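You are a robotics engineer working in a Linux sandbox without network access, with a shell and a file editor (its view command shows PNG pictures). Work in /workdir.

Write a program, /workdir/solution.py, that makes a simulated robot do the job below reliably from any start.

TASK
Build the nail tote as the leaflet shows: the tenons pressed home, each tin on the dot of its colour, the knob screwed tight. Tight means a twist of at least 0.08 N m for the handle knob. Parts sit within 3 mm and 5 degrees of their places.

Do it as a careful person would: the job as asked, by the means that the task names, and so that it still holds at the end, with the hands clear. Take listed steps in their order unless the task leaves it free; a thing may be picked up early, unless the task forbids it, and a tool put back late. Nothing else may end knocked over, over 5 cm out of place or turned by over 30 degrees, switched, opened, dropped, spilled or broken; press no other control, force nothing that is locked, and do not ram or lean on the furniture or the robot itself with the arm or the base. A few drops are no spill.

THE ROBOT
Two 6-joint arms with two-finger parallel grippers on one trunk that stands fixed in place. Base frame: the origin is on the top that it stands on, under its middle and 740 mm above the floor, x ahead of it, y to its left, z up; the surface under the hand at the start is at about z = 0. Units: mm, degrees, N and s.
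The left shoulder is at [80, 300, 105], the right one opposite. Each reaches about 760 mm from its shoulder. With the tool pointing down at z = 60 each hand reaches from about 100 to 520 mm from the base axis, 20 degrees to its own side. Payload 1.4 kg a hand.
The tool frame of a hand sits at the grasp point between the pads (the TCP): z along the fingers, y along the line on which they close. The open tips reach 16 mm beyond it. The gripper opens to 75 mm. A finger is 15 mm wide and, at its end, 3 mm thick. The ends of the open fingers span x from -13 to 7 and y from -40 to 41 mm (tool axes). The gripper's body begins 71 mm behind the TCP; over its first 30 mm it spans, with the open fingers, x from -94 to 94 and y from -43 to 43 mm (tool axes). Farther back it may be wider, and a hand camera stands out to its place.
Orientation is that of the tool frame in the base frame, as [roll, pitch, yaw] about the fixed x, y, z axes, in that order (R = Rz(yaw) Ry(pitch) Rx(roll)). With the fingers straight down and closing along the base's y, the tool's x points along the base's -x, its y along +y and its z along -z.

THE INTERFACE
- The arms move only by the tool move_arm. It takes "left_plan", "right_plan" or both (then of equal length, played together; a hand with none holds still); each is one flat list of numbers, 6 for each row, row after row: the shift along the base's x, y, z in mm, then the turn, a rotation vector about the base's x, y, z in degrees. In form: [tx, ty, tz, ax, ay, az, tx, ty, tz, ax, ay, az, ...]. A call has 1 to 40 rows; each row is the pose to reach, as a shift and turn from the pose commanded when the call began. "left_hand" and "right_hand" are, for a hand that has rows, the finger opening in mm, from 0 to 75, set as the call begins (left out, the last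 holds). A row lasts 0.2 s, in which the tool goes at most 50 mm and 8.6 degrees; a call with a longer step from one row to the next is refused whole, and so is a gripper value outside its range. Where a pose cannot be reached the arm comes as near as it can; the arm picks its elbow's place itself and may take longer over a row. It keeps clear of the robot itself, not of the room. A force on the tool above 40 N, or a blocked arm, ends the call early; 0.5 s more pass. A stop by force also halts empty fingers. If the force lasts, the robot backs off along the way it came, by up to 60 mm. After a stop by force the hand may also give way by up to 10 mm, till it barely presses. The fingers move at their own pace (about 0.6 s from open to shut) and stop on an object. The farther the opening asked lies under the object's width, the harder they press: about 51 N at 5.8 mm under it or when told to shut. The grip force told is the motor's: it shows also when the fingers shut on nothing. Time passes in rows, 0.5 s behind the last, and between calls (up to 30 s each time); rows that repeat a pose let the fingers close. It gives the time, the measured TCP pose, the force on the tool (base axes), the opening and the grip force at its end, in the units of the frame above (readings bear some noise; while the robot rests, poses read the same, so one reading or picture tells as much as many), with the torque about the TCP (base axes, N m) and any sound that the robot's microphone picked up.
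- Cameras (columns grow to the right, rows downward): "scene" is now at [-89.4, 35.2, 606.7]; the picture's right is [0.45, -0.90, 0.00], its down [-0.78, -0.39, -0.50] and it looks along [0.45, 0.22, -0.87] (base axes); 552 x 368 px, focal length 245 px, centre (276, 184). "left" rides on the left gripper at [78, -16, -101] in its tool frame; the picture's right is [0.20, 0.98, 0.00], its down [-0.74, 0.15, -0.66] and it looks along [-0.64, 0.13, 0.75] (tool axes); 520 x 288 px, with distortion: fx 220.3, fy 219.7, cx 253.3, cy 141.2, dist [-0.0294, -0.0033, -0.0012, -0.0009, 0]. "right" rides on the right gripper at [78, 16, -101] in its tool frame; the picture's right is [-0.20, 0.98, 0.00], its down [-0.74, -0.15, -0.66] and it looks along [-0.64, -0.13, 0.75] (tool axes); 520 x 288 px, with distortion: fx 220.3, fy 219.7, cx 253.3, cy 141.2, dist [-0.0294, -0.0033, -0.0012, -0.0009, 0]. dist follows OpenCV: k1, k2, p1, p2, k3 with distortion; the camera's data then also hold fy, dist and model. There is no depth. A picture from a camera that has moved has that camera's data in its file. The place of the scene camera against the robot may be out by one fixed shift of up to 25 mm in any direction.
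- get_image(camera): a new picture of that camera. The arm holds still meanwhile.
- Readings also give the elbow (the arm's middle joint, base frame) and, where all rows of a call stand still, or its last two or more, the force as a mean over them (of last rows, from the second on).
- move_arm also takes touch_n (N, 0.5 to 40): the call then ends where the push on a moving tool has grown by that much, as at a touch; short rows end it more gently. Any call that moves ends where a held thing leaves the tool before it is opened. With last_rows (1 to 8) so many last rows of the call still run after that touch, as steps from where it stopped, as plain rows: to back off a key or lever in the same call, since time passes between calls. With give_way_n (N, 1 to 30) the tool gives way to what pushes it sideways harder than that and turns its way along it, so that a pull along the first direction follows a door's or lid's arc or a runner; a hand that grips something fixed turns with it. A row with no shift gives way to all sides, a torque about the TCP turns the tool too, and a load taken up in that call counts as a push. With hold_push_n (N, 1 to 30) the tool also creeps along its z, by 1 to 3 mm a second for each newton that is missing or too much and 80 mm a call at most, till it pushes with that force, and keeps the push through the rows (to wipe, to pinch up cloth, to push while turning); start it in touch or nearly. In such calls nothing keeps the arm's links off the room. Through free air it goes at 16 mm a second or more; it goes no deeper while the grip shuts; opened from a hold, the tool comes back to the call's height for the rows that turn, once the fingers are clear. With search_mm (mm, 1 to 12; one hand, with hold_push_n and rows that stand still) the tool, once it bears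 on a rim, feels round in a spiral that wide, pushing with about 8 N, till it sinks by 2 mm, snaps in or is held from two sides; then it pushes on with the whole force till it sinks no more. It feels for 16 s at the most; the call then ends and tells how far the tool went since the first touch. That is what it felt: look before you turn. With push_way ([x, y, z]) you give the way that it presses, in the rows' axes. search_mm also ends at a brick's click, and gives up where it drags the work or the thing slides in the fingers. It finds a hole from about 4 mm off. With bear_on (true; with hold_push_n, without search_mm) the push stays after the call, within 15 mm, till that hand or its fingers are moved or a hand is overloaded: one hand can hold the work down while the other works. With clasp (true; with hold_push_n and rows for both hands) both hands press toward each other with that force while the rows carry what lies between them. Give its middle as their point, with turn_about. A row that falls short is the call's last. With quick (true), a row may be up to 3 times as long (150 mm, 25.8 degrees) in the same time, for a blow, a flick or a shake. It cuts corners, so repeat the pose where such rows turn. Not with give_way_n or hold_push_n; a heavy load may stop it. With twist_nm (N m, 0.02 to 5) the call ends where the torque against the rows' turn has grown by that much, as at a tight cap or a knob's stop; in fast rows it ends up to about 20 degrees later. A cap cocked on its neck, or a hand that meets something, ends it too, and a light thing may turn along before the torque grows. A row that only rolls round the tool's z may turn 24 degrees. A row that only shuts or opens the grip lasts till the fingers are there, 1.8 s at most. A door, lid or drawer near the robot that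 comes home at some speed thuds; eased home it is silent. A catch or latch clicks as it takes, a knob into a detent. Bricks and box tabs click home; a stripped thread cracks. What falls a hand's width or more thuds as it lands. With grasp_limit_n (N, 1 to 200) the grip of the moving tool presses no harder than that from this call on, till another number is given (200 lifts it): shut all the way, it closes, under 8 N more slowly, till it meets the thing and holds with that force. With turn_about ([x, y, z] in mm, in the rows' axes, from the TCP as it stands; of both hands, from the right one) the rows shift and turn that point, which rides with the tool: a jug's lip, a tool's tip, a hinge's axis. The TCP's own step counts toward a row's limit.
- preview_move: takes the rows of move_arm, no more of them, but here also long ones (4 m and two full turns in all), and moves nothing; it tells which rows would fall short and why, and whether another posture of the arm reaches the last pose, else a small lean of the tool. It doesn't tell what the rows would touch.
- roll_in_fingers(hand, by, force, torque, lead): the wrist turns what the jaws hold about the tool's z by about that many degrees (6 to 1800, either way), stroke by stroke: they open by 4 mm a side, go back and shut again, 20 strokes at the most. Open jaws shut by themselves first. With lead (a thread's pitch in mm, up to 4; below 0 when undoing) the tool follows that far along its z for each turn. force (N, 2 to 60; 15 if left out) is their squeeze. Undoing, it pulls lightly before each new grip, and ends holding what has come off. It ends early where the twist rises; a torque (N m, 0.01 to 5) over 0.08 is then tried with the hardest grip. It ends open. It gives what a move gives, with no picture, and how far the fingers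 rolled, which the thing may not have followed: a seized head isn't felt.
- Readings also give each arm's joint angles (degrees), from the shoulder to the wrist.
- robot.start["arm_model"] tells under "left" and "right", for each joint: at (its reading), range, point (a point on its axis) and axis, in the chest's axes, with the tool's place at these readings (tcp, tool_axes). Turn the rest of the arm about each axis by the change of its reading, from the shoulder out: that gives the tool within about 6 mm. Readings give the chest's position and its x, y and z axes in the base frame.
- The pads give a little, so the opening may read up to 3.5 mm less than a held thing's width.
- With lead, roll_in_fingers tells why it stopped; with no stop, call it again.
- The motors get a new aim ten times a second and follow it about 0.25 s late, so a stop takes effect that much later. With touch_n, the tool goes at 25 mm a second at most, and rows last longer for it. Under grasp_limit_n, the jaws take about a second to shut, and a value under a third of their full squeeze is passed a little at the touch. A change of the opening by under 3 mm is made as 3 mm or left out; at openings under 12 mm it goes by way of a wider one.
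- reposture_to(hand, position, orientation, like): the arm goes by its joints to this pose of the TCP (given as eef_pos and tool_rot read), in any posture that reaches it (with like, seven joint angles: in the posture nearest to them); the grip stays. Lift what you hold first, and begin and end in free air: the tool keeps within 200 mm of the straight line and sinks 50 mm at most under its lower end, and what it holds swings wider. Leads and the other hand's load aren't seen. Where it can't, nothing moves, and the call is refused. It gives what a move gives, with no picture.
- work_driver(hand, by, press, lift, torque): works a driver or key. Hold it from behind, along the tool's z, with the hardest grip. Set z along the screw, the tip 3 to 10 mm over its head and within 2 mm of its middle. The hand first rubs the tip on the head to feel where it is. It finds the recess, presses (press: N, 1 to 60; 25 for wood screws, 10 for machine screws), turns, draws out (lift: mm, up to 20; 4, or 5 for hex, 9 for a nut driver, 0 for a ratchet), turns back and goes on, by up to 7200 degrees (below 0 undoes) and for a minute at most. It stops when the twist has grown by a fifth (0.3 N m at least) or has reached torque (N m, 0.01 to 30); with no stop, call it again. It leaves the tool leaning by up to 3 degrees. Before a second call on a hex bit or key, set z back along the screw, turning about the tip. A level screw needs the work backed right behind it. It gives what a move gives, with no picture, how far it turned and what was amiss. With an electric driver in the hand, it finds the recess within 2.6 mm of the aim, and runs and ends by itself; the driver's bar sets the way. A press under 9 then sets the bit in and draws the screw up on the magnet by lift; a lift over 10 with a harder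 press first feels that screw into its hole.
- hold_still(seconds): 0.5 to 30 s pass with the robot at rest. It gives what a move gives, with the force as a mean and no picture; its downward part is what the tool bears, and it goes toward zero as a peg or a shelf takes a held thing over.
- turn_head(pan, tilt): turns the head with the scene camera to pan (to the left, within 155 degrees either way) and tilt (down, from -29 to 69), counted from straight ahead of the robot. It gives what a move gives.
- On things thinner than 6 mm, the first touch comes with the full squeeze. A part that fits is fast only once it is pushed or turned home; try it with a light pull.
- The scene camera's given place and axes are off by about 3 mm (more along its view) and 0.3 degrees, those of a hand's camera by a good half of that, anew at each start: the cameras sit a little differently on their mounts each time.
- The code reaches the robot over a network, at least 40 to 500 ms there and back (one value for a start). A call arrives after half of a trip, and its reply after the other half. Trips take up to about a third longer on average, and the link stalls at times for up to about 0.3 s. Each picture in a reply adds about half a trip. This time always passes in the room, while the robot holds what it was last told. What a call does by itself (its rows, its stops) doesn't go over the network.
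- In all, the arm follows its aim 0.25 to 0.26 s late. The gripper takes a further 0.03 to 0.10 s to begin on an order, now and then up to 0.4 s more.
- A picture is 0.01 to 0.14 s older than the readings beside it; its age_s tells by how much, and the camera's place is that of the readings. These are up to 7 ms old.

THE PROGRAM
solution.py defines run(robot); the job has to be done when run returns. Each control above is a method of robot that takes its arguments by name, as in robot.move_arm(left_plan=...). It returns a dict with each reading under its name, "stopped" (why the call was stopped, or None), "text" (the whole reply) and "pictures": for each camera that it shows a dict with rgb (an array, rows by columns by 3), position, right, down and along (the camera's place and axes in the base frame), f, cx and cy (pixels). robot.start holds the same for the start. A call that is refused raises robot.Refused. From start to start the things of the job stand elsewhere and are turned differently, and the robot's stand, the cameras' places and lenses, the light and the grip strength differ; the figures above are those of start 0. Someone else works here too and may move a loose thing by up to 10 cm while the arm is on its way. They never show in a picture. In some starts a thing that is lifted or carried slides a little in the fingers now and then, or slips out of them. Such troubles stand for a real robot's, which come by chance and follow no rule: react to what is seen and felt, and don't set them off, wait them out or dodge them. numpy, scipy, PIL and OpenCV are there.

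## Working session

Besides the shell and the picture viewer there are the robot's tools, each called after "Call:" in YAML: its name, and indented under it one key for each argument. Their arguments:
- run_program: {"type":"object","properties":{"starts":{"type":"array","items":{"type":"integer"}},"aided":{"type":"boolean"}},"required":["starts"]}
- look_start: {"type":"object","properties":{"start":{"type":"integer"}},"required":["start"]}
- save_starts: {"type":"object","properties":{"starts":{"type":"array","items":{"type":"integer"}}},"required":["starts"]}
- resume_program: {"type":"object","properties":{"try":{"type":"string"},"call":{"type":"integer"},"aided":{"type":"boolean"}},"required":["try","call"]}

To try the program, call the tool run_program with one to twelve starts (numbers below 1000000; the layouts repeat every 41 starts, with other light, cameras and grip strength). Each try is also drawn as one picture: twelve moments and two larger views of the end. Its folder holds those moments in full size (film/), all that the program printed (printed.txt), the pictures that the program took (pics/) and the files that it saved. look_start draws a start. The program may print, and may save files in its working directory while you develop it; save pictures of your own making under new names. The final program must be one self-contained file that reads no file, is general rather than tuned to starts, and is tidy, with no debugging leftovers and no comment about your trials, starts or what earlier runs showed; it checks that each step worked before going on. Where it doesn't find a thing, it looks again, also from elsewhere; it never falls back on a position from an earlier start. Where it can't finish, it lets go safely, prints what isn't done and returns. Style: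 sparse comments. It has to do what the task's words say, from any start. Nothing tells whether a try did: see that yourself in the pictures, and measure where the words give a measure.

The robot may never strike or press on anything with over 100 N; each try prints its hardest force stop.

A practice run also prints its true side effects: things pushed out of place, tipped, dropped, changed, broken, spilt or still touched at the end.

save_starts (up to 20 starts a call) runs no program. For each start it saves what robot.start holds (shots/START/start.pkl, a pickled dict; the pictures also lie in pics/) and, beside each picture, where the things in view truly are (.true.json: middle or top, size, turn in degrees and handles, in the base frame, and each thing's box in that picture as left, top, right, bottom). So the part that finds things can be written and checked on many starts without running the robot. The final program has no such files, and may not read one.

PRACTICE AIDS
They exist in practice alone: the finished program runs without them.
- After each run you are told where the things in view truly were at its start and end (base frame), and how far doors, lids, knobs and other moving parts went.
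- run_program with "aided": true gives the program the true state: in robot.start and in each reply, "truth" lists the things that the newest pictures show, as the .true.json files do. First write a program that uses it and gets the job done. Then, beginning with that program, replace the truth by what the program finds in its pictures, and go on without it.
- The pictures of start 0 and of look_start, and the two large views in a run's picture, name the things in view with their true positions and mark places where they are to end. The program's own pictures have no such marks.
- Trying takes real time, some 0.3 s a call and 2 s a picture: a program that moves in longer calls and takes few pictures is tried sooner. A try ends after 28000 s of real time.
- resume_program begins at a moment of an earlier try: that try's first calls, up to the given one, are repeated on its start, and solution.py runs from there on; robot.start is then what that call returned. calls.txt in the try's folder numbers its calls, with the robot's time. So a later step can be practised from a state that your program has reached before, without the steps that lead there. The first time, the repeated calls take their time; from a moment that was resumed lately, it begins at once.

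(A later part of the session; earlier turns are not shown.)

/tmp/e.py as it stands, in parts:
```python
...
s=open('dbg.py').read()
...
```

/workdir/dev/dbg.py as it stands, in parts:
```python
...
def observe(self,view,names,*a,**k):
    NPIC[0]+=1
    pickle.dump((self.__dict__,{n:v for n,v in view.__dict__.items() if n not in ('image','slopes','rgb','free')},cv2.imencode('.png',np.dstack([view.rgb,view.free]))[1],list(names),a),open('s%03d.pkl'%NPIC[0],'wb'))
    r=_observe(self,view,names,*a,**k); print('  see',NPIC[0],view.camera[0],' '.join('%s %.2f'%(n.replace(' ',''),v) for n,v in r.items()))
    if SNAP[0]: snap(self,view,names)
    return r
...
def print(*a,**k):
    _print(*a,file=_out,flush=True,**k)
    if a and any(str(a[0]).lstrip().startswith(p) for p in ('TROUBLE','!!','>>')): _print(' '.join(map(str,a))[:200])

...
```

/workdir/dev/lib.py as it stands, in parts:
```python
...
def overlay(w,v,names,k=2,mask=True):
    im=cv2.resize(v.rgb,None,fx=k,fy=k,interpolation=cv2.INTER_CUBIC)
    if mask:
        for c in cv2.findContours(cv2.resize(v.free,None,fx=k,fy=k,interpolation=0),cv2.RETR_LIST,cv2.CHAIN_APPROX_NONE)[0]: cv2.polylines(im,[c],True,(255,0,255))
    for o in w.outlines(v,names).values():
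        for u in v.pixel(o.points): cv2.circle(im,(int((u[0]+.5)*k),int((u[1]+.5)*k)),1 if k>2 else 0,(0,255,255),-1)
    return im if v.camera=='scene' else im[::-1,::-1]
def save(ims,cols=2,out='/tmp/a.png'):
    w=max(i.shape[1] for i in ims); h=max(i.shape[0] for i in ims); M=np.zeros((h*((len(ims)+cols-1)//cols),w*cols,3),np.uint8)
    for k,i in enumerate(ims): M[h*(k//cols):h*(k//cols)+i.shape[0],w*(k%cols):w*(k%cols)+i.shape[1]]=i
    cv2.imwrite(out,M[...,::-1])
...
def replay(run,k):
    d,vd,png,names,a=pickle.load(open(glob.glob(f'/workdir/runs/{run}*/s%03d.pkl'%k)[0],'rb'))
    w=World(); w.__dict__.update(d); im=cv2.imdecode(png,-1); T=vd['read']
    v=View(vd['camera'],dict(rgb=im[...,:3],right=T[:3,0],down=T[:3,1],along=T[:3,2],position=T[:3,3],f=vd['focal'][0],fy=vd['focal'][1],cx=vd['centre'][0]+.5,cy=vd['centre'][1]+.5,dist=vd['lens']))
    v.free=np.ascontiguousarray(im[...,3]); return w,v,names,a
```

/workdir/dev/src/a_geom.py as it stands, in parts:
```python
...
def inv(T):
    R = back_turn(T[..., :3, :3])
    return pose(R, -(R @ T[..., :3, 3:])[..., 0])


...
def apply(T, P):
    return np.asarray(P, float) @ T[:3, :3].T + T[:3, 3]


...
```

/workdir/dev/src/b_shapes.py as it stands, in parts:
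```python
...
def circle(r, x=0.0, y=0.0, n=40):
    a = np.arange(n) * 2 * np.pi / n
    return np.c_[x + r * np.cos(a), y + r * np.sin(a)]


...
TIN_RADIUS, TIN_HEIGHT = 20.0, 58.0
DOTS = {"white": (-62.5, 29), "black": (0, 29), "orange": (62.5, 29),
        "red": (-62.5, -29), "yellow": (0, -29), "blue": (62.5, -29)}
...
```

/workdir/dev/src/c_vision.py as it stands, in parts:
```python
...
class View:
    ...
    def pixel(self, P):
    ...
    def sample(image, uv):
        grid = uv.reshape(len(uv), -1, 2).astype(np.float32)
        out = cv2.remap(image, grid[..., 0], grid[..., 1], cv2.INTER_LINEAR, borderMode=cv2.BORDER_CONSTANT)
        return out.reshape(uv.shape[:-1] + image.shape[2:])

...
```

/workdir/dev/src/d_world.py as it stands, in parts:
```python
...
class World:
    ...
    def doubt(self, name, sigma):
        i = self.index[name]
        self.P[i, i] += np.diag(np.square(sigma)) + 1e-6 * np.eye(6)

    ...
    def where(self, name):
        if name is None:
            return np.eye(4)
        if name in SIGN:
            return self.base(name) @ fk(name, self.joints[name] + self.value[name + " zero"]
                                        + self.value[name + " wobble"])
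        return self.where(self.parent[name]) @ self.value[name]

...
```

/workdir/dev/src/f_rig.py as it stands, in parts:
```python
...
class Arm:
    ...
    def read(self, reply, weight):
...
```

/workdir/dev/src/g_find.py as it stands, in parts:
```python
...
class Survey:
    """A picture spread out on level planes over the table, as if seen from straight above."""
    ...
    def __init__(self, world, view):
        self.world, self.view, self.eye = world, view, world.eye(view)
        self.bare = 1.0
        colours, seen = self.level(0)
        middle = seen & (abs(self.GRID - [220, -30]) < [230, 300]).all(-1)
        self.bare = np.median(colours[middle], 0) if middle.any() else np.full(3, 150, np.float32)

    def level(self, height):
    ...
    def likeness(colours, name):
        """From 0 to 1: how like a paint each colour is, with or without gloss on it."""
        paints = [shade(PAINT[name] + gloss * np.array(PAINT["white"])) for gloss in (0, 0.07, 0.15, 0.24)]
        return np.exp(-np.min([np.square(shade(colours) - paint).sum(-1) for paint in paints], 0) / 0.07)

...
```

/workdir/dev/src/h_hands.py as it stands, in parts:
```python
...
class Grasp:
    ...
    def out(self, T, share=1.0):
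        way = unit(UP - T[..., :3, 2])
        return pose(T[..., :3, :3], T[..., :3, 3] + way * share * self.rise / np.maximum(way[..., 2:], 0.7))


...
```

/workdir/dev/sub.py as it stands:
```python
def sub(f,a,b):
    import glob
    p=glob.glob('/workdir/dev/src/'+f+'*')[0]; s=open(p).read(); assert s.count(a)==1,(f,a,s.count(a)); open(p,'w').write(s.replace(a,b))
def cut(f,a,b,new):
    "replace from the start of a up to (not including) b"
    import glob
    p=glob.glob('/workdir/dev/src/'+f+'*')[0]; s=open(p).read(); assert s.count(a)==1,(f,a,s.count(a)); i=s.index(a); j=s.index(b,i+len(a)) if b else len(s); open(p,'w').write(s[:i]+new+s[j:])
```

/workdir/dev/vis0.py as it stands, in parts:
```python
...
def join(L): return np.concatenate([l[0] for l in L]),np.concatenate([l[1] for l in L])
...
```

View /tmp/a.png

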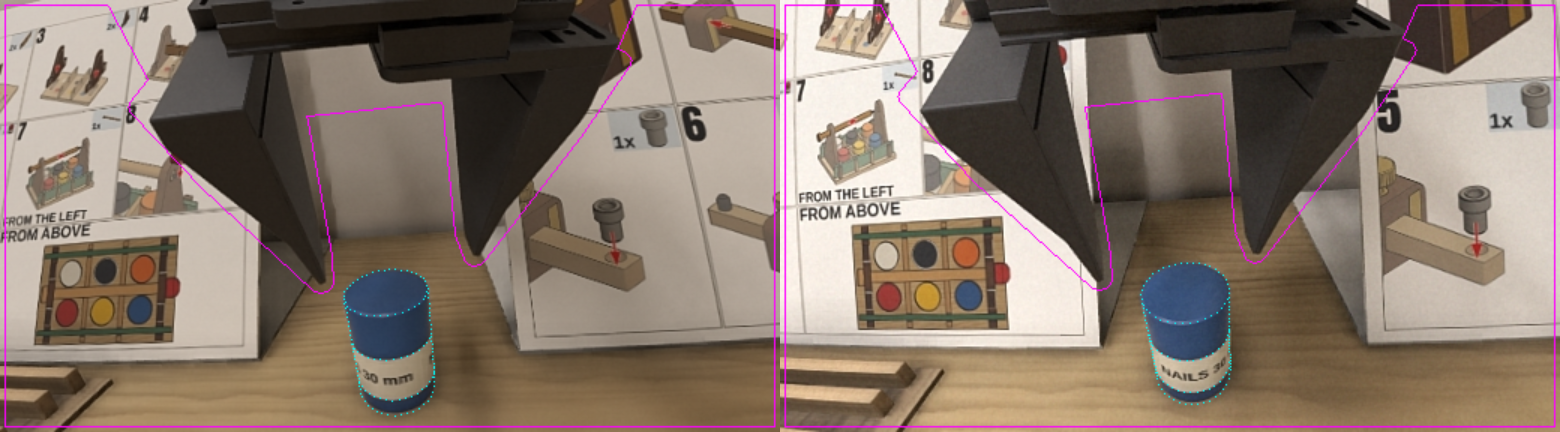

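```bash
cd /workdir/runs; ls 042_start4 | grep -v "^s[0-9]\|^o[0-9]"; tail -c 600 042_start4/printed.txt; ls 042_start4/pics | tail -4; for s in 1 4 5 8 10 11 12; do echo "# $s"; grep "^== CK [wbory][helra]\|^  set\|^  tin\|off its" 042_start$s/log.txt | grep -v rod | sed 's/ call.*//' | tr '\n' ' ' | sed 's/== CK/\n/g' | cut -c1-220; echo; done
```

```text
calls.txt
ck_black.pkl
ck_blue.pkl
ck_cross1.pkl
ck_cross1pressed.pkl
ck_cross2.pkl
ck_cross2pressed.pkl
ck_end1.pkl
ck_end1pressed.pkl
ck_end2.pkl
ck_end2pressed.pkl
ck_floor.pkl
ck_long.pkl
ck_orange.pkl
ck_red.pkl
ck_rod.pkl
ck_rod2.pkl
ck_side1.pkl
ck_side2.pkl
ck_white.pkl
ck_yellow.pkl
film
film.png
fric.pkl
log.txt
pics
printed.txt
solution.py
es with the tool tur
  TROUBLE the arms would meet 203
  !! preview left hand would fall short: row 1, 2 (row 1: the arm would meet the other arm; short by 8.0 mm and 3.0 degrees; no clear posture reaches the last pose from here; it does with the tool tur
  TROUBLE the arms would meet 214
  !! preview left hand would fall short: row 1, 2 (row 1: the arm would meet the other arm; short by 13.0 mm and 4.0 degrees; no clear posture reaches the last pose from here; it does with the tool tu
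  TROUBLE the arms would meet 225
CRASH Trouble('gave up') [('run', 1945), ('run', 2032), ('attempt', 1885)]
858_right.json
858_right.png
861_scene.json
861_scene.png
# 1

 white   tin right 8.2 42.0   set [ 0.4 -0.3  0.9 -1.   1.2  0.5] [0.6 2.8]   TROUBLE the white tin is off its dot 96   tin left 10.1 0.0   set [-0.1  1.   1.4 -0.7 -0.1 -5.9] [0.5 1.4] 
 black   tin left 7.9 20.0   set [-0.2 -0.3  0.9 -0.3  0.2 -0.4] [-1.2  0.5] 
 orange   tin left 7.2 20.0   set [-0.5 -0.4  1.1  1.   0.2  2.1] [0.6 0.3] 
 red   tin right 8.1 42.0   set [ 0.6  0.7  0.6 -0.2 -0.2  0. ] [-1.8  0.6] 
 yellow   tin right 10.5 20.0   set [-0.6  0.6  0.5 -0.8 -0.1  0.4] [ 0.3 -0. ] 
 blue   tin right 5.6 0.0   set [-0.9 -0.1  0.6  0.2  0.   2. ] [0.5 0.7] 

# 4

 white   tin right 8.0 42.0   set [ 0.5  0.7  0.6  0.3 -0.  -0.1] [0.5 0.3] 
 black   tin right 10.5 20.0   set [ 0.4  0.3  1.5 -1.  -0.5  0.6] [1.2 1.6] 
 orange   tin left 7.2 42.0   tin left 7.2 42.0   tin left 7.2 42.0   set [ 0.5  0.2  3.   1.8  0.6 -1.3] [1.  0.8] 
 red   tin left 10.1 0.0   set [-0.  -0.2  0.8 -0.3  0.5 -4.1] [-0.  -0.3] 
 yellow   tin right 10.9 10.0   set [ 2.   4.5  3.3  2.   1.  19.1] [-4.5 -0.9]   TROUBLE the yellow tin is off its dot 131   tin left 10.4 0.0   set [-0.5 -0.6  0.9  0.2  0.6  6.1] [ 1.5 -1. ] 
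 blue   tin right 9.5 0.0   set [-0.1 -0.4  1.   0.3  1.3 -3.2] [-0.2  0.3] 

# 5

 white   tin left 10.1 0.0   set [-0.5 -0.4  1.1  0.  -0.1 -0.2] [-0.  0.] 
 black   tin right 10.9 10.0   set [-0.4 -0.3  0.6 -0.8 -0.8 -6. ] [1.4 1.1] 
 orange   tin left 8.0 10.0   set [ 0.1 -0.9  1.4 -1.3  0.3 -4.4] [-0.1 -0.2] 
 red   tin right 6.4 42.0   set [ 0.2  0.1 -0.1 -0.8 -0.1  1.6] [-0.4  0.1] 
 yellow   tin right 10.5 20.0   set [ 0.3 -0.1  1.2 -0.2 -0.2 -0.6] [ 0.4 -0.5] 
 blue   tin right 6.4 0.0   set [-0.7  0.1  1.5  0.2  0.2  3. ] [ 0.5 -0.1] 

# 8

 white   tin right 9.5 20.0   tin right 9.5 20.0   set [-0.2  0.2  1.7  0.2 -0.2 -0.4] [1.  0.8] 
 black   tin right 10.5 20.0   set [-0.4  0.4  1.4 -1.4 -0.2  5.4] [0.7 1.8] 
 orange   tin left 7.5 20.0   set [-0.7  0.3  0.7 -1.9  0.2 -3.7] [ 0.5 -0.9] 
 red   tin right 7.8 42.0   set [ 0.2 -0.1  2.5 -1.3 -0.2  2.7] [-0.2  0.3] 
 yellow   tin right 11.0 10.0   set [-0.1 -0.1  1.3 -0.4 -0.6 -0.4] [-0.3  0.3] 
 blue   tin right 4.3 0.0   set [0.1 0.9 0.5 0.1 0.1 0.1] [ 0.5 -0.7] 

# 10

 white   tin left 8.8 10.0   set [ 0.3 -0.6  1.7 -0.7 -0.3 -3.4] [-0.5 -0.3] 
 black   tin left 10.3 10.0   set [ 0.4  0.4  1.2 -0.3 -0.5  1.8] [-0.1  0.5] 
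 orange   tin left 5.9 42.0   set [-0.4 -0.5  1.  -0.6 -0.1  0.8] [0.2 0.3] 
 red   tin right 8.4 42.0   set [-0.5 -0.8  1.2 -0.  -0.4 -2.8] [1.4 2.2]   TROUBLE the red tin is off its dot 120   tin left 9.9 0.0 

# 11

 white   tin left 10.0 0.0   set [-0.6  0.1  1.7 -0.1 -0.  -0.1] [-1.5 -0.8] 
 black   tin right 10.5 20.0   tin right 10.5 20.0   set [-0.1  0.7  2.1  0.   0.1  3.7] [1.  0.4] 
 orange   tin right 3.2 10.0   set [ 0.1  0.5  0.7 -0.4 -0.1  1.6] [-0.4 -0.3] 
 red   tin left 9.3 10.0   set [-0.2  0.1  0.4 -0.4  0.  -1.8] [1.  0.1] 
 yellow   tin right 10.8 10.0   set [ 0.3  0.3  1.1 -0.5  0.   3. ] [0.1 0.3] 
 blue   tin right 2.8 10.0 

# 12

 white   tin right 9.5 20.0   set [-0.   0.5  2.1  0.2  0.1 -1.1] [0.7 1.2] 
 black   tin right 10.5 20.0   set [ 0.1 -0.   0.7 -0.2 -0.4 -1.9] [0.6 1. ] 
 orange   tin left 7.3 42.0   tin left 8.4 20.0   set [-0.1  0.6  1.1 -1.1 -1.2 -0.6] [ 1.4 -1.6] 
 red   tin left 10.6 0.0   set [-0.1 -0.3  0.4 -0.5 -0.1 -3.9] [ 0.5 -1.9] 
 yellow   tin right 11.2 10.0   set [ -2.1   0.4   1.5  -0.2   1.2 -14.5] [ 4.6 -0.5]   TROUBLE the yellow tin is off its dot 151   tin right 10.8 10.0   set [ 0.1 -0.3  1.9 -0.3  0.8 -6.7] [-0.1 -1. ] 
 blue   tin right 9.8 0.0   set [-0.6 -0.2  1.1 -0.3  0.9  1.5] [0.3 0.6] 
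```

```bash
cd /workdir/dev; cat > q5.py <<'EOF'
from lib import *
import sys
run=sys.argv[1]; ims=[]
for k in map(int,sys.argv[2:]):
    w,v,names,a=replay(run,k); before={n:w.value[n][:2,3]-DOTS[n] for n in DOTS if w.parent[n]=='floor'}
    for n in before: w.doubt(n,[2.5,2.5,0,0,0,0])
    r=w.observe(v,names,*a)
    print(k,v.camera,' '.join('%s %s>%s %.2f'%(n[:3],before[n].round(1),(w.value[n][:2,3]-DOTS[n]).round(1),r[n]) for n in before if n in r and n in ('blue','orange','red')))
    ims.append(cv2.resize(overlay(w,v,names,2),None,fx=.75,fy=.75,interpolation=cv2.INTER_AREA))
save(ims[:4])
EOF
python3 q5.py 042_start4 165 166 181 186 169 170 171 172 182 183 184 185 187 188
```

```text
165 right ora [-1.   1.9]>[-2.   3.5] 0.62
166 right ora [-1.   1.9]>[-2.   3.3] 0.73
181 left red [ 0.1 -0.2]>[ 0.2 -0.3] 0.39 blu [-0.2  0.3]>[-4.1  1.2] 0.51
186 right 
169 left 
170 right ora [-1.  2.]>[-1.9  3.1] 0.59
171 left 
172 right ora [-1.  2.]>[-1.9  3.2] 0.63
182 left red [ 0.1 -0.2]>[ 0.3 -0.2] 0.42 blu [-2.8  1.1]>[-4.   1.2] 0.53
183 left ora [-1.  2.]>[-2.7  2.9] 0.72 red [ 0.1 -0.2]>[ 0.1 -0.1] 0.44 blu [-2.9  1.1]>[-4.4  1.2] 0.56
184 right 
185 left ora [-1.  2.]>[-2.9  2.6] 0.57 red [ 0.1 -0.2]>[ 0.3 -0.1] 0.91 blu [-3.3  1.1]>[-4.2  1.3] 0.51
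187 left ora [-1.  2.]>[-2.9  2.7] 0.55 red [ 0.1 -0.2]>[ 0.1 -0. ] 0.80 blu [-3.5  1.2]>[-3.9  1.4] 0.54
188 right ora [-1.  2.]>[-3.   2.9] 0.98
```

View /tmp/a.png

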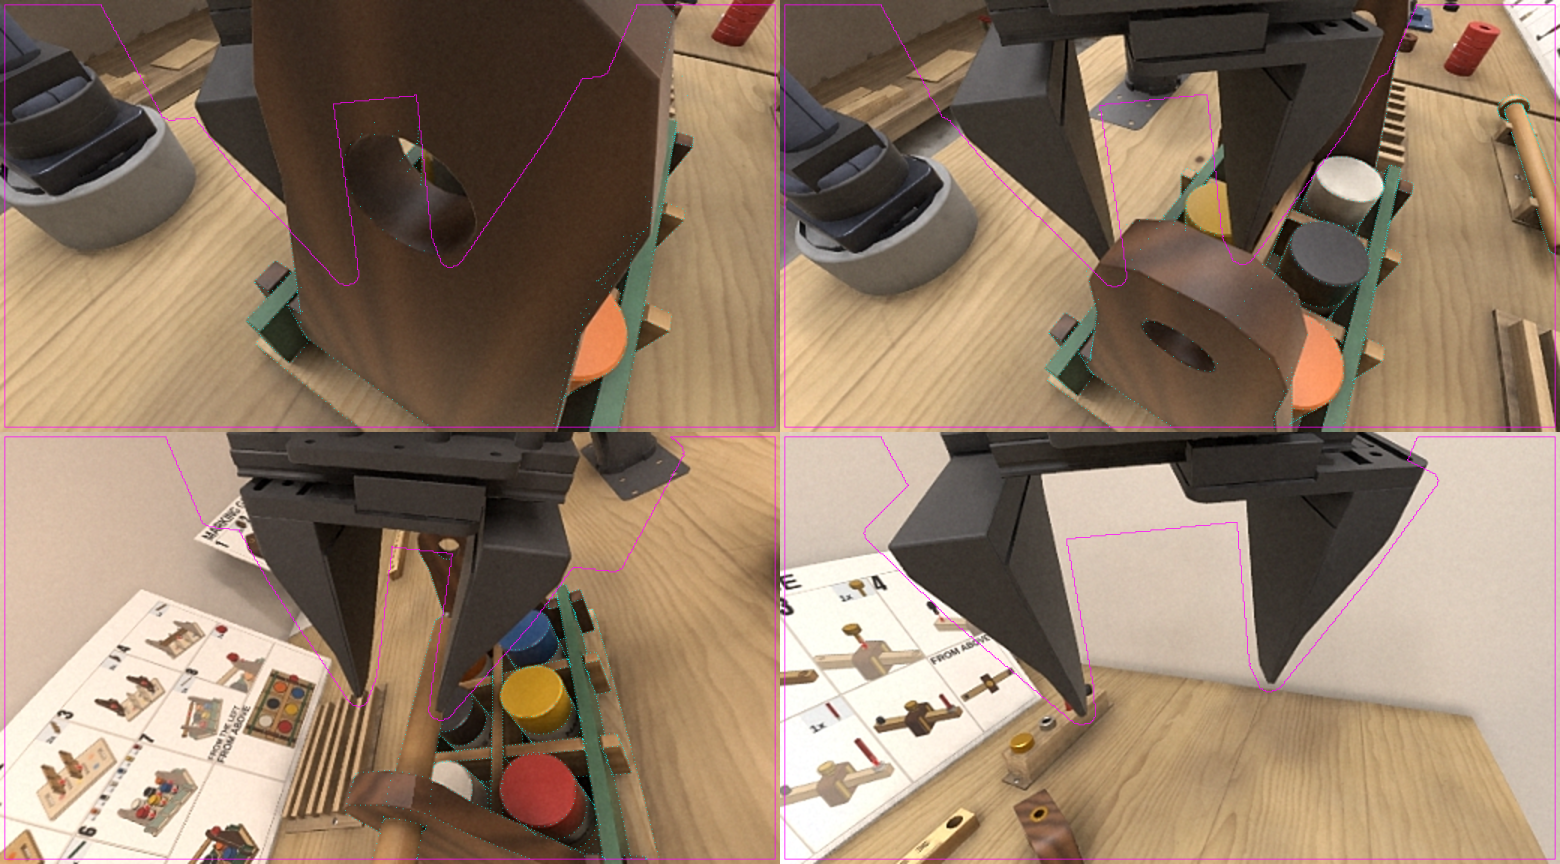

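```bash
cd /workdir/runs; for s in 5 8; do echo "# $s"; sed -n '/CK rod call/,/CK knob/p' 042_start$s/log.txt | grep -v "^  grip\|^  see\|^  File\|^    \|^$" | cut -c1-140 | head -44; done
```

```text
# 5
== CK rod call 535 pic 125 t 829.9
  plan 0.21600929325758678 [ -90.4    0.     6.2    0.  -170.     0. ] [0. 0. 0. 0. 0. 0.] [ 0.  0.  0. 24.  0.  0.]
  pick rod left [  0.7   3.1 -21.2] [ 0.5 -0.4  1.3] [ 0.5 -0.4  1.3]
  wriggle [-2.3  0.   0.4] [ 5.8 -1.1 -2. ] [ 5.8 -1.1 -2. ]
  wriggle [-2.4 -1.1 -1.2] [ 5.8 -2.2 -2.5] [ 5.8 -2.2 -2.5]
  wriggle [-3.  -0.2 -0.2] [ 6.9 -2.9 -2.2] [ 6.9 -2.9 -2.2]
  wriggle [-2.   0.4  0.2] [ 5.8 -0.1 -2.5] [ 5.8 -0.1 -2.5]
  wriggle [-3.3  0.7 -2.2] [ 6.5 -2.5 -1.7] [ 6.5 -2.5 -1.7]
  wriggle [-2.1 -0.6 -1.7] [ 7.  -1.7 -1.6] [ 7.  -1.7 -1.6]
  wriggle [-2.7 -0.5  0. ] [ 7.3 -0.8 -2. ] [ 7.3 -0.8 -2. ]
  wriggle [-3.3 -0.2 -1.4] [ 7.6 -2.1 -0.6] [ 7.6 -2.1 -0.6]
  wriggle [-3.4  2.1  0. ] [ 7.7 -1.7 -1.2] [ 7.7 -1.7 -1.2]
  TROUBLE the rod does not go through its hole 175
  plan 0.21600929325758678 [ -90.4    0.     6.2    0.  -170.     0. ] [0. 0. 0. 0. 0. 0.] [ 0.  0.  0. 24.  0.  0.]
  wriggle [-2.8  0.1  1.1] [ 5.3 -1.  -2.1] [ 4.9 -1.6 -0.5] [ 4.6  0.5 -0.7] [9.2 0.9 1.5]
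  rod [-84.9   1.5 130.5  24.7   0.8  -0.1]
== CK rod 2 call 749 pic 188 t 1034.2
  plan 11.80953601390039 [ 28.5   0.    6.    0.  180.    0. ] [ 0.  0.  0. 36.  0.  0.] [ 0.  0.  0. 36.  0.  0.]
  pick rod left [  6.5   0.4 -20.2] [-0.5 -0.6  0.4] [-0.5 -0.6  0.4]
  !! preview right hand would fall short: row 24, 25, 26, 27 (row 24: the arm would meet the other arm; short by 12.0 mm and 4.0 degrees; no
  !! preview left hand would fall short: row 8 (row 8: the arm would meet the other arm; short by 8.0 mm and 2.0 degrees; another posture of
  TROUBLE the arms would meet 200
  plan 11.80953601390039 [ 28.5   0.    6.    0.  180.    0. ] [ 0.  0.  0. 36.  0.  0.] [ 0.  0.  0. 36.  0.  0.]
  !! preview left hand would fall short: row 1 (row 1: the arm would meet the other arm; short by 5.0 mm and 1.0 degrees; no clear posture r
  TROUBLE the arms would meet 207
  plan 11.80953601390039 [ 28.5   0.    6.    0.  180.    0. ] [ 0.  0.  0. 36.  0.  0.] [ 0.  0.  0. 36.  0.  0.]
  !! t=1117  ['right hand : row 25 (row 25: the arm would meet the other arm; short by 14.0 mm and 4.0 degrees)']
Traceback (most recent call last):
TypeError: 'numpy.float64' object does not support item assignment
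# 8
== CK rod call 554 pic 133 t 876.9
  plan 10.905407907020752 [-34.5  -0.    6.  180.   -0.    0. ] [ 0.  0.  0. 12.  0.  0.] [ 0.  0.  0. 12.  0.  0.]
  pick rod left [  4.1  -3.2 -18.7] [ 0.8 -1.7  3.4] [ 0.7 -2.3  1.7]
  wriggle [-1.1  0.8  5.6] [10.5 -0.7  0.3] [10.5 -0.7  0.3]
  rod [-86.    0.1 129.7  12.6   0.8  -0.5]
== CK rod 2 call 602 pic 147 t 941.4
  plan 11.670635878860267 [ 28.5   0.    6.    0.  180.    0. ] [ 0.  0.  0. 36.  0.  0.] [ 0.  0.  0. 36.  0.  0.]
  pick rod left [  6.9   0.7 -19.7] [-0.7  0.5  2.6] [-0.6  0.4 -0.7]
  wriggle [-4.9 -0.1 -0.7] [-1.  -1.6 -5.3] [-1.4 -2.7 -4.4] [-1.4 -1.1 -5.6] [-1.4 -1.  -4.9]
  wriggle [-3.1  0.5  0.7] [ 0.1 -1.1 -2. ] [-1.1 -0.1 -1.7] [-1.   0.5 -2.7] [-0.8  0.5 -2.6]
  wriggle [-3.6  0.  -0.8] [-1.3  0.1 -2.8] [-1.  -1.2 -2.5] [-0.9 -0.8 -3.3] [-0.9 -1.  -3.2]
  wriggle [-4.4  0.1 -1.1] [-4.1  0.6 -2.1] [-3.8  0.1 -2.6] [-3.7  0.5 -3.4] [-3.5  0.2 -3.4]
  wriggle [-3.9  0.5 -0.2] [-2.4 -0.8 -4.1] [-2.7 -0.8 -3.6] [-2.7 -0.4 -4.4] [-2.6 -0.9 -4.2]
  wriggle [-3.5 -0.4 -1.3] [-2.5 -1.3 -3.1] [-2.5 -1.5 -2.6] [-2.4 -1.4 -3.4] [-2.2 -1.3 -3.1]
  wriggle [-5.8  0.9 -1.1] [-4.5  1.2 -3.4] [-4.5  0.3 -3.1] [-4.3  0.5 -3.9] [-4.2  0.2 -3.9]
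  wriggle [-4.  -0.9 -1.5] [-3.2 -1.  -4. ] [-3.3 -0.7 -3.6] [-3.  -0.5 -4.3] [-3.  -1.2 -4.4]
  wriggle [-4.4 -0.6 -0.9] [-2.7 -1.2 -4.1] [-3.1 -0.5 -3.5] [-3.1 -0.2 -4.3] [-2.9 -1.2 -4.3]
  TROUBLE the rod does not go through its hole 179
  plan 11.670635878860267 [ 28.5   0.    6.    0.  180.    0. ] [ 0.  0.  0. 36.  0.  0.] [ 0.  0.  0. 36.  0.  0.]
  wriggle [-7.4 -4.  -4.3] [-6.6 -1.5 -7.8] [-6.1 -2.7 -7.5] [-6.1 -2.3 -8.2] [-6.  -2.4 -8.1]
  wriggle [-6.4  1.9  1.2] [-4.3  1.6 -3.6] [-4.9  2.2 -3.4] [-4.7  2.3 -4.2] [-4.7  1.4 -4.5]
  wriggle [-5.4 -0.5 -2. ] [-4.9 -0.2 -4.4] [-4.6 -0.5 -4.2] [-4.4 -0.2 -5.1] [-4.4 -0.8 -4.9]
  wriggle [-5.2 -0.7  0.6] [-4.7 -0.9 -3.1] [-4.9 -1.  -2.9] [-4.8 -1.4 -3.5] [-4.7 -1.5 -3.5]
  wriggle [-6.3  0.  -1.1] [-5.4 -0.8 -4.3] [-5.2 -1.  -3.7] [-5.1 -1.6 -4.1] [-5.  -1.5 -4.1]
  wriggle [-5.5 -1.4 -1.4] [-4.6 -2.  -4.2] [-4.7 -1.2 -3.8] [-4.7 -0.9 -4.7] [-4.8 -1.1 -4.6]
  wriggle [-7.6  1.9 -2.7] [-7.3  2.2 -4.4] [-6.8  1.5 -3.6] [-6.6  1.5 -4.3] [-6.5 -0.5 -4.8]
  wriggle [-5.3 -1.2  0.1] [-4.  -1.1 -1.6] [ 2.9 -1.6  0.9] [ 6.4 -1.9  0.8] [ 6.4 -1.9  0.8]
  wriggle [ 1.8 -1.5  2. ] [ 4.1 -3.4  1.2] [ 7.5 -1.7  2.5] [ 7.5 -1.7  2.5]
  TROUBLE the rod does not go through its hole 214
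  plan 11.670635878860267 [ 28.5   0.    6.    0.  180.    0. ] [ 0.  0.  0. 36.  0.  0.] [ 0.  0.  0. 36.  0.  0.]
  !! preview left hand would fall short: row 6, 7, 8 (row 6: the arm would meet the other arm; short by 1.0 mm and 3.0 degrees; another post
  TROUBLE the arms would meet 225
  plan 11.670635878860267 [ 28.5   0.    6.    0.  180.    0. ] [ 0.  0.  0. 36.  0.  0.] [ 0.  0.  0. 36.  0.  0.]
  wriggle [-2.3 -1.2  0.4] [-1.3 -0.9 -2.4] [5.8 0.2 1.6] [5.8 0.2 1.6]
  rod [ -2.1   0.2 131.3  36.5   0.7   0.1]
== CK knob call 1011 pic 238 t 1466.5
```

```bash
cd /workdir/dev; cat bench.py | head -40; ls /workdir/shots/0 /workdir/shots/0/pics; cat fake.py | head -70
```

```text
from lib import *
import lib,copy,sys
cv2.setNumThreads(1)
if len(sys.argv)>1: exec(open(sys.argv[1]).read(),lib.__dict__)
rng=np.random.default_rng(0); bad=0; tot=0; errs=[]; covers=[]; t0=time.time(); fails=[]
for run,ks in (('019_start9',range(19,134,4)),('019_start25',range(19,97,4)),('018_start4',range(19,57,3)),('019_start20',range(19,25)),('020',range(1,4))):
    for k in ks:
        w,v,names,a=replay(run,k); P0=w.P.copy(); r=w.observe(v,names,*a)
        if not r: fails.append((run[-2:],k)); continue
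        covers.append(np.mean(list(r.values()))); ref=w.outlines(v,list(r)); back={n:inv(inv(w.eye(v))@w.where(n)) for n in r}
        val=dict(w.value); ev,U=np.linalg.eigh(P0); L=U*np.sqrt(np.maximum(ev,0))
        for _ in range(3):
            w.value=dict(val); w.P=P0.copy(); d=2*L@np.random.default_rng(k*7+_).normal(size=len(ev))
            for n,i in w.index.items(): w.correct(n,d[i])
            w.observe(v,names,*a); se=sw=0
            for n,o in ref.items():
                if o.weight.sum()>15:
                    uv=v.pixel(o.points); nr=unit(v.pixel(o.ahead)-uv)[:,::-1]*[-1,1]
                    e=((v.pixel(apply(inv(w.eye(v))@w.where(n)@back[n],o.points))-uv)*nr).sum(1); se+=abs(e)@o.weight; sw+=o.weight.sum()
            errs.append(se/max(sw,1))
            if errs[-1]>1.5: fails.append('%s:%d(%.0f)'%(run[-2:],k,errs[-1]))
errs=np.array(errs); print(sys.argv[1:],len(errs),'>0.7: %.3f >1.5: %.3f >3: %.3f med %.2f cover %.2f'%((errs>.7).mean(),(errs>1.5).mean(),(errs>3).mean(),np.median(errs),np.mean(covers)),fails,'%.0fs'%(time.time()-t0))
/workdir/shots/0:
pics
start.pkl

/workdir/shots/0/pics:
000_left.json
000_left.png
000_left.true.json
000_right.json
000_right.png
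000_right.true.json
000_scene.json
000_scene.png
000_scene.true.json
import sys,pickle,numpy as np
sys.path.insert(0,'/workdir')
import solution as S
from scipy.spatial.transform import Rotation as Rot
class R:
    def __init__(s,n): s.start=pickle.load(open(f'/workdir/shots/{n}/start.pkl','rb')); s.start['truth']=[]; s.d=dict(s.start)
    def move_arm(s,**kw):
        d=dict(s.d)
        for n in ('left','right'):
            if n+'_plan' in kw:
                r=np.array(kw[n+'_plan']).reshape(-1,6); assert len(r)<=40
                d[n+'_eef_pos']=list(np.array(d[n+'_eef_pos'])+r[-1,:3])
                d[n+'_tool_rot']=list(Rot.from_matrix(S.rotv(r[-1,3:])@S.rpy(d[n+'_tool_rot'])).as_euler('xyz',degrees=True))
        s.d=d; return d
    def __getattr__(s,k): return lambda *a,**kw: s.d
S.run(R(int(sys.argv[1])))
```

```bash
cd /workdir/dev; python3 - <<'EOF'
from sub import *
sub('g_',"""        middle = seen & (abs(self.GRID - [220, -30]) < [230, 300]).all(-1)
        self.bare = np.median(colours[middle], 0) if middle.any() else np.full(3, 150, np.float32)
""","""        seen &= (abs(self.GRID - [250, -30]) < [330, 300]).all(-1) & (abs(colours[..., 0] / colours[..., 2] - 1.85) < 0.65)
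        self.bare = np.median(colours[seen], 0) if seen.sum() > 50 else np.array([165, 135, 95], np.float32)
""")
EOF
cat m3.py; cat > q6.py <<'EOF'
from lib import *
import re
for f in sorted(glob.glob('/workdir/runs/042_start*/log.txt')):
    L=open(f).read().split('\n'); run=f.split('/')[-2]; out=[]
    for i,l in enumerate(L):
        if l.startswith('  shows'):
            k=int(L[i-1].split()[1]); n=l.split()[1]
            w,v,names,a=replay(run+'/../'+run,k); r=w.observe(v,names,*a); s=Survey(w,v)
            radius, height = (9, 16) if n == "knob" else (15, TIN_HEIGHT)
            top = np.c_[np.r_[circle(radius, n=12), circle(radius / 2, n=6)], np.full(18, height)]
            uv = v.pixel(apply(inv(s.eye) @ w.where(n), top)); c=s.likeness((v.sample(v.rgb, uv) + 8.0) / s.bare, n).mean()
            if c<.5 or r.get(n,0)<.4: out.append('%d %s c%.2f e%.2f'%(k,n,c,r.get(n,0)))
    print(run,out)
EOF
sed -i 's#runs/{run}\*/s%03d#runs/{run}{"" if os.path.isdir("/workdir/runs/"+run) else "*"}/s%03d#' lib.py; sed -i "s#run+'/../'+run#run#" q6.py; python3 q6.py
```

```text
from lib import *
import sys
class R: pass
for n in [int(a) for a in sys.argv[1:]] or range(30):
    r=R(); r.start=pickle.load(open(f'../shots/{n}/start.pkl','rb')); j=Job(r); w=j.world; t0=time.time()
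    tr={t['name']:t for f in glob.glob(f'../shots/{n}/pics/*.true.json') for t in json.load(open(f))['things']}
    v=j.rig.view('scene',r.start['pictures']['scene']); S=Survey(w,v)
    T,m=S.floor(); t=tr['tote floor']; e=T[:2,3]-t['centre'][:2]; out='%2d F %.2f (%3.0f %3.0f %3.0f)'%(n,m,*e,wrap(heading(T[:,0])-t['yaw']))
    w.put('floor',T,[12,12,.1,.1,.1,3],kind='floor')
    T,m=S.racks(); t=tr['long divider']; out+=' R %.2f (%3.0f %3.0f %3.0f)'%(m,*(T[:2,3]-t['centre'][:2]-e),heading(T[:,0]))
    w.put('racks',T,[12,12,.1,.05,.05,3])
    for k,T in RACKED.items(): w.put(k,T,[1,.7,.3,1.5,.1,.4],'racks',k.split()[0])
    for k in (*DOTS,'knob'):
        T,m=S.round_thing(k); t=tr.get(k+' nail tin' if k!='knob' else 'handle knob')
        d=norm(T[:2,3]-t['centre'][:2]-e) if t else -1
        out+=' %s %.2f%s'%(k[:3],m,'   ' if d<16 else '!%d'%d)
        if m>.3: w.put(k,T,[10,10,.1,.1,.1,0],kind='tin' if k!='knob' else k)
    print(out,'%.1f'%(time.time()-t0))
042_start1 ['91 white c0.87 e0.36', '98 white c0.34 e0.21']
042_start10 ['105 orange c0.40 e0.56', '122 red c0.02 e0.53']
042_start11 ['104 black c0.15 e0.00']
042_start12 ['23 white c0.84 e0.34', '31 yellow c0.46 e0.40', '122 orange c0.44 e0.47', '143 yellow c0.73 e0.39']
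042_start2 ['27 yellow c0.60 e0.31', '31 knob c0.71 e0.22']
042_start4 ['103 orange c0.45 e0.57']
042_start5 ['88 white c0.97 e0.38', '100 orange c0.91 e0.22']
042_start6 []
042_start7 ['121 white c0.91 e0.18', '145 yellow c0.03 e0.00']
042_start8 ['107 orange c0.72 e0.31', '128 blue c0.46 e0.55']
```

```bash
cd /workdir/dev; cat > q7.py <<'EOF'
from lib import *
ims=[]
for run,k,n in (('042_start10',122,'red'),('042_start11',104,'black'),('042_start1',98,'white'),('042_start7',145,'yellow')):
    w,v,names,a=replay(run,k); w.observe(v,names,*a); s=Survey(w,v); ims.append(cv2.resize(overlay(w,v,[n],3),None,fx=.5,fy=.5,interpolation=cv2.INTER_AREA))
    uv=v.pixel(apply(inv(s.eye)@w.where(n),[[0,0,58],[8,0,58]])); c=v.sample(v.rgb,uv); print(s.bare,c.ravel(),((c+8)/s.bare).ravel())
save(ims)
EOF
python3 q7.py; python3 m3.py | grep "!\|0\.[0-4][0-9] *\(yel\|bla\|ora\|red\|blu\|kno\|[0-9]\)" | cut -c1-170 | head -20
```

```text
[145. 129. 102.] [58 44 30 54 40 29] [0.46 0.4  0.37 0.43 0.37 0.36]
[149. 135. 104.] [134 121  91 124 109  79] [0.95 0.96 0.95 0.89 0.87 0.84]
[155. 136. 111.] [78 56 41 80 59 43] [0.55 0.47 0.44 0.57 0.49 0.46]
[137. 113.  83.] [121  98  68 105  82  55] [0.94 0.94 0.92 0.82 0.8  0.76]
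 5 F 0.79 ( -1 -14  -2) R 0.65 (  4   2   0) whi 0.95    bla 0.97    ora 0.97    red 0.96    yel 0.96    blu 0.00!573 kno 0.89    2.6
 7 F 0.71 (-10   8  -3) R 0.64 (  2  -0   0) whi 0.86    bla 0.95    ora 0.73    red 0.95    yel 0.97    blu 0.87!19 kno 0.86    2.4
 8 F 0.72 ( -4  -4  -2) R 0.61 (  2  -1   0) whi 0.86    bla 0.97    ora 0.96    red 0.95    yel 0.92    blu 0.84!19 kno 0.87    2.4
11 F 0.76 (-11  -8   3) R 0.60 (  4  -2   0) whi 0.94    bla 0.85    ora 0.91    red 0.89    yel 0.94    blu 0.31!18 kno 0.90    2.4
13 F 0.74 ( -8  -7  -2) R 0.60 (  2   2   0) whi 0.42!442 bla 0.95    ora 0.96    red 0.94    yel 0.92    blu 0.94    kno 0.90    2.7
14 F 0.73 ( -8 -16  -1) R 0.63 (  0   4   0) whi 0.87    bla 0.95    ora 0.96    red 0.78    yel 0.94    blu 0.92!16 kno 0.86    2.5
17 F 0.76 (  8  -0   2) R 0.62 (  2   0   0) whi 0.89    bla 0.97    ora 0.97    red 0.98    yel 0.98    blu 0.89!19 kno 0.88    2.5
```

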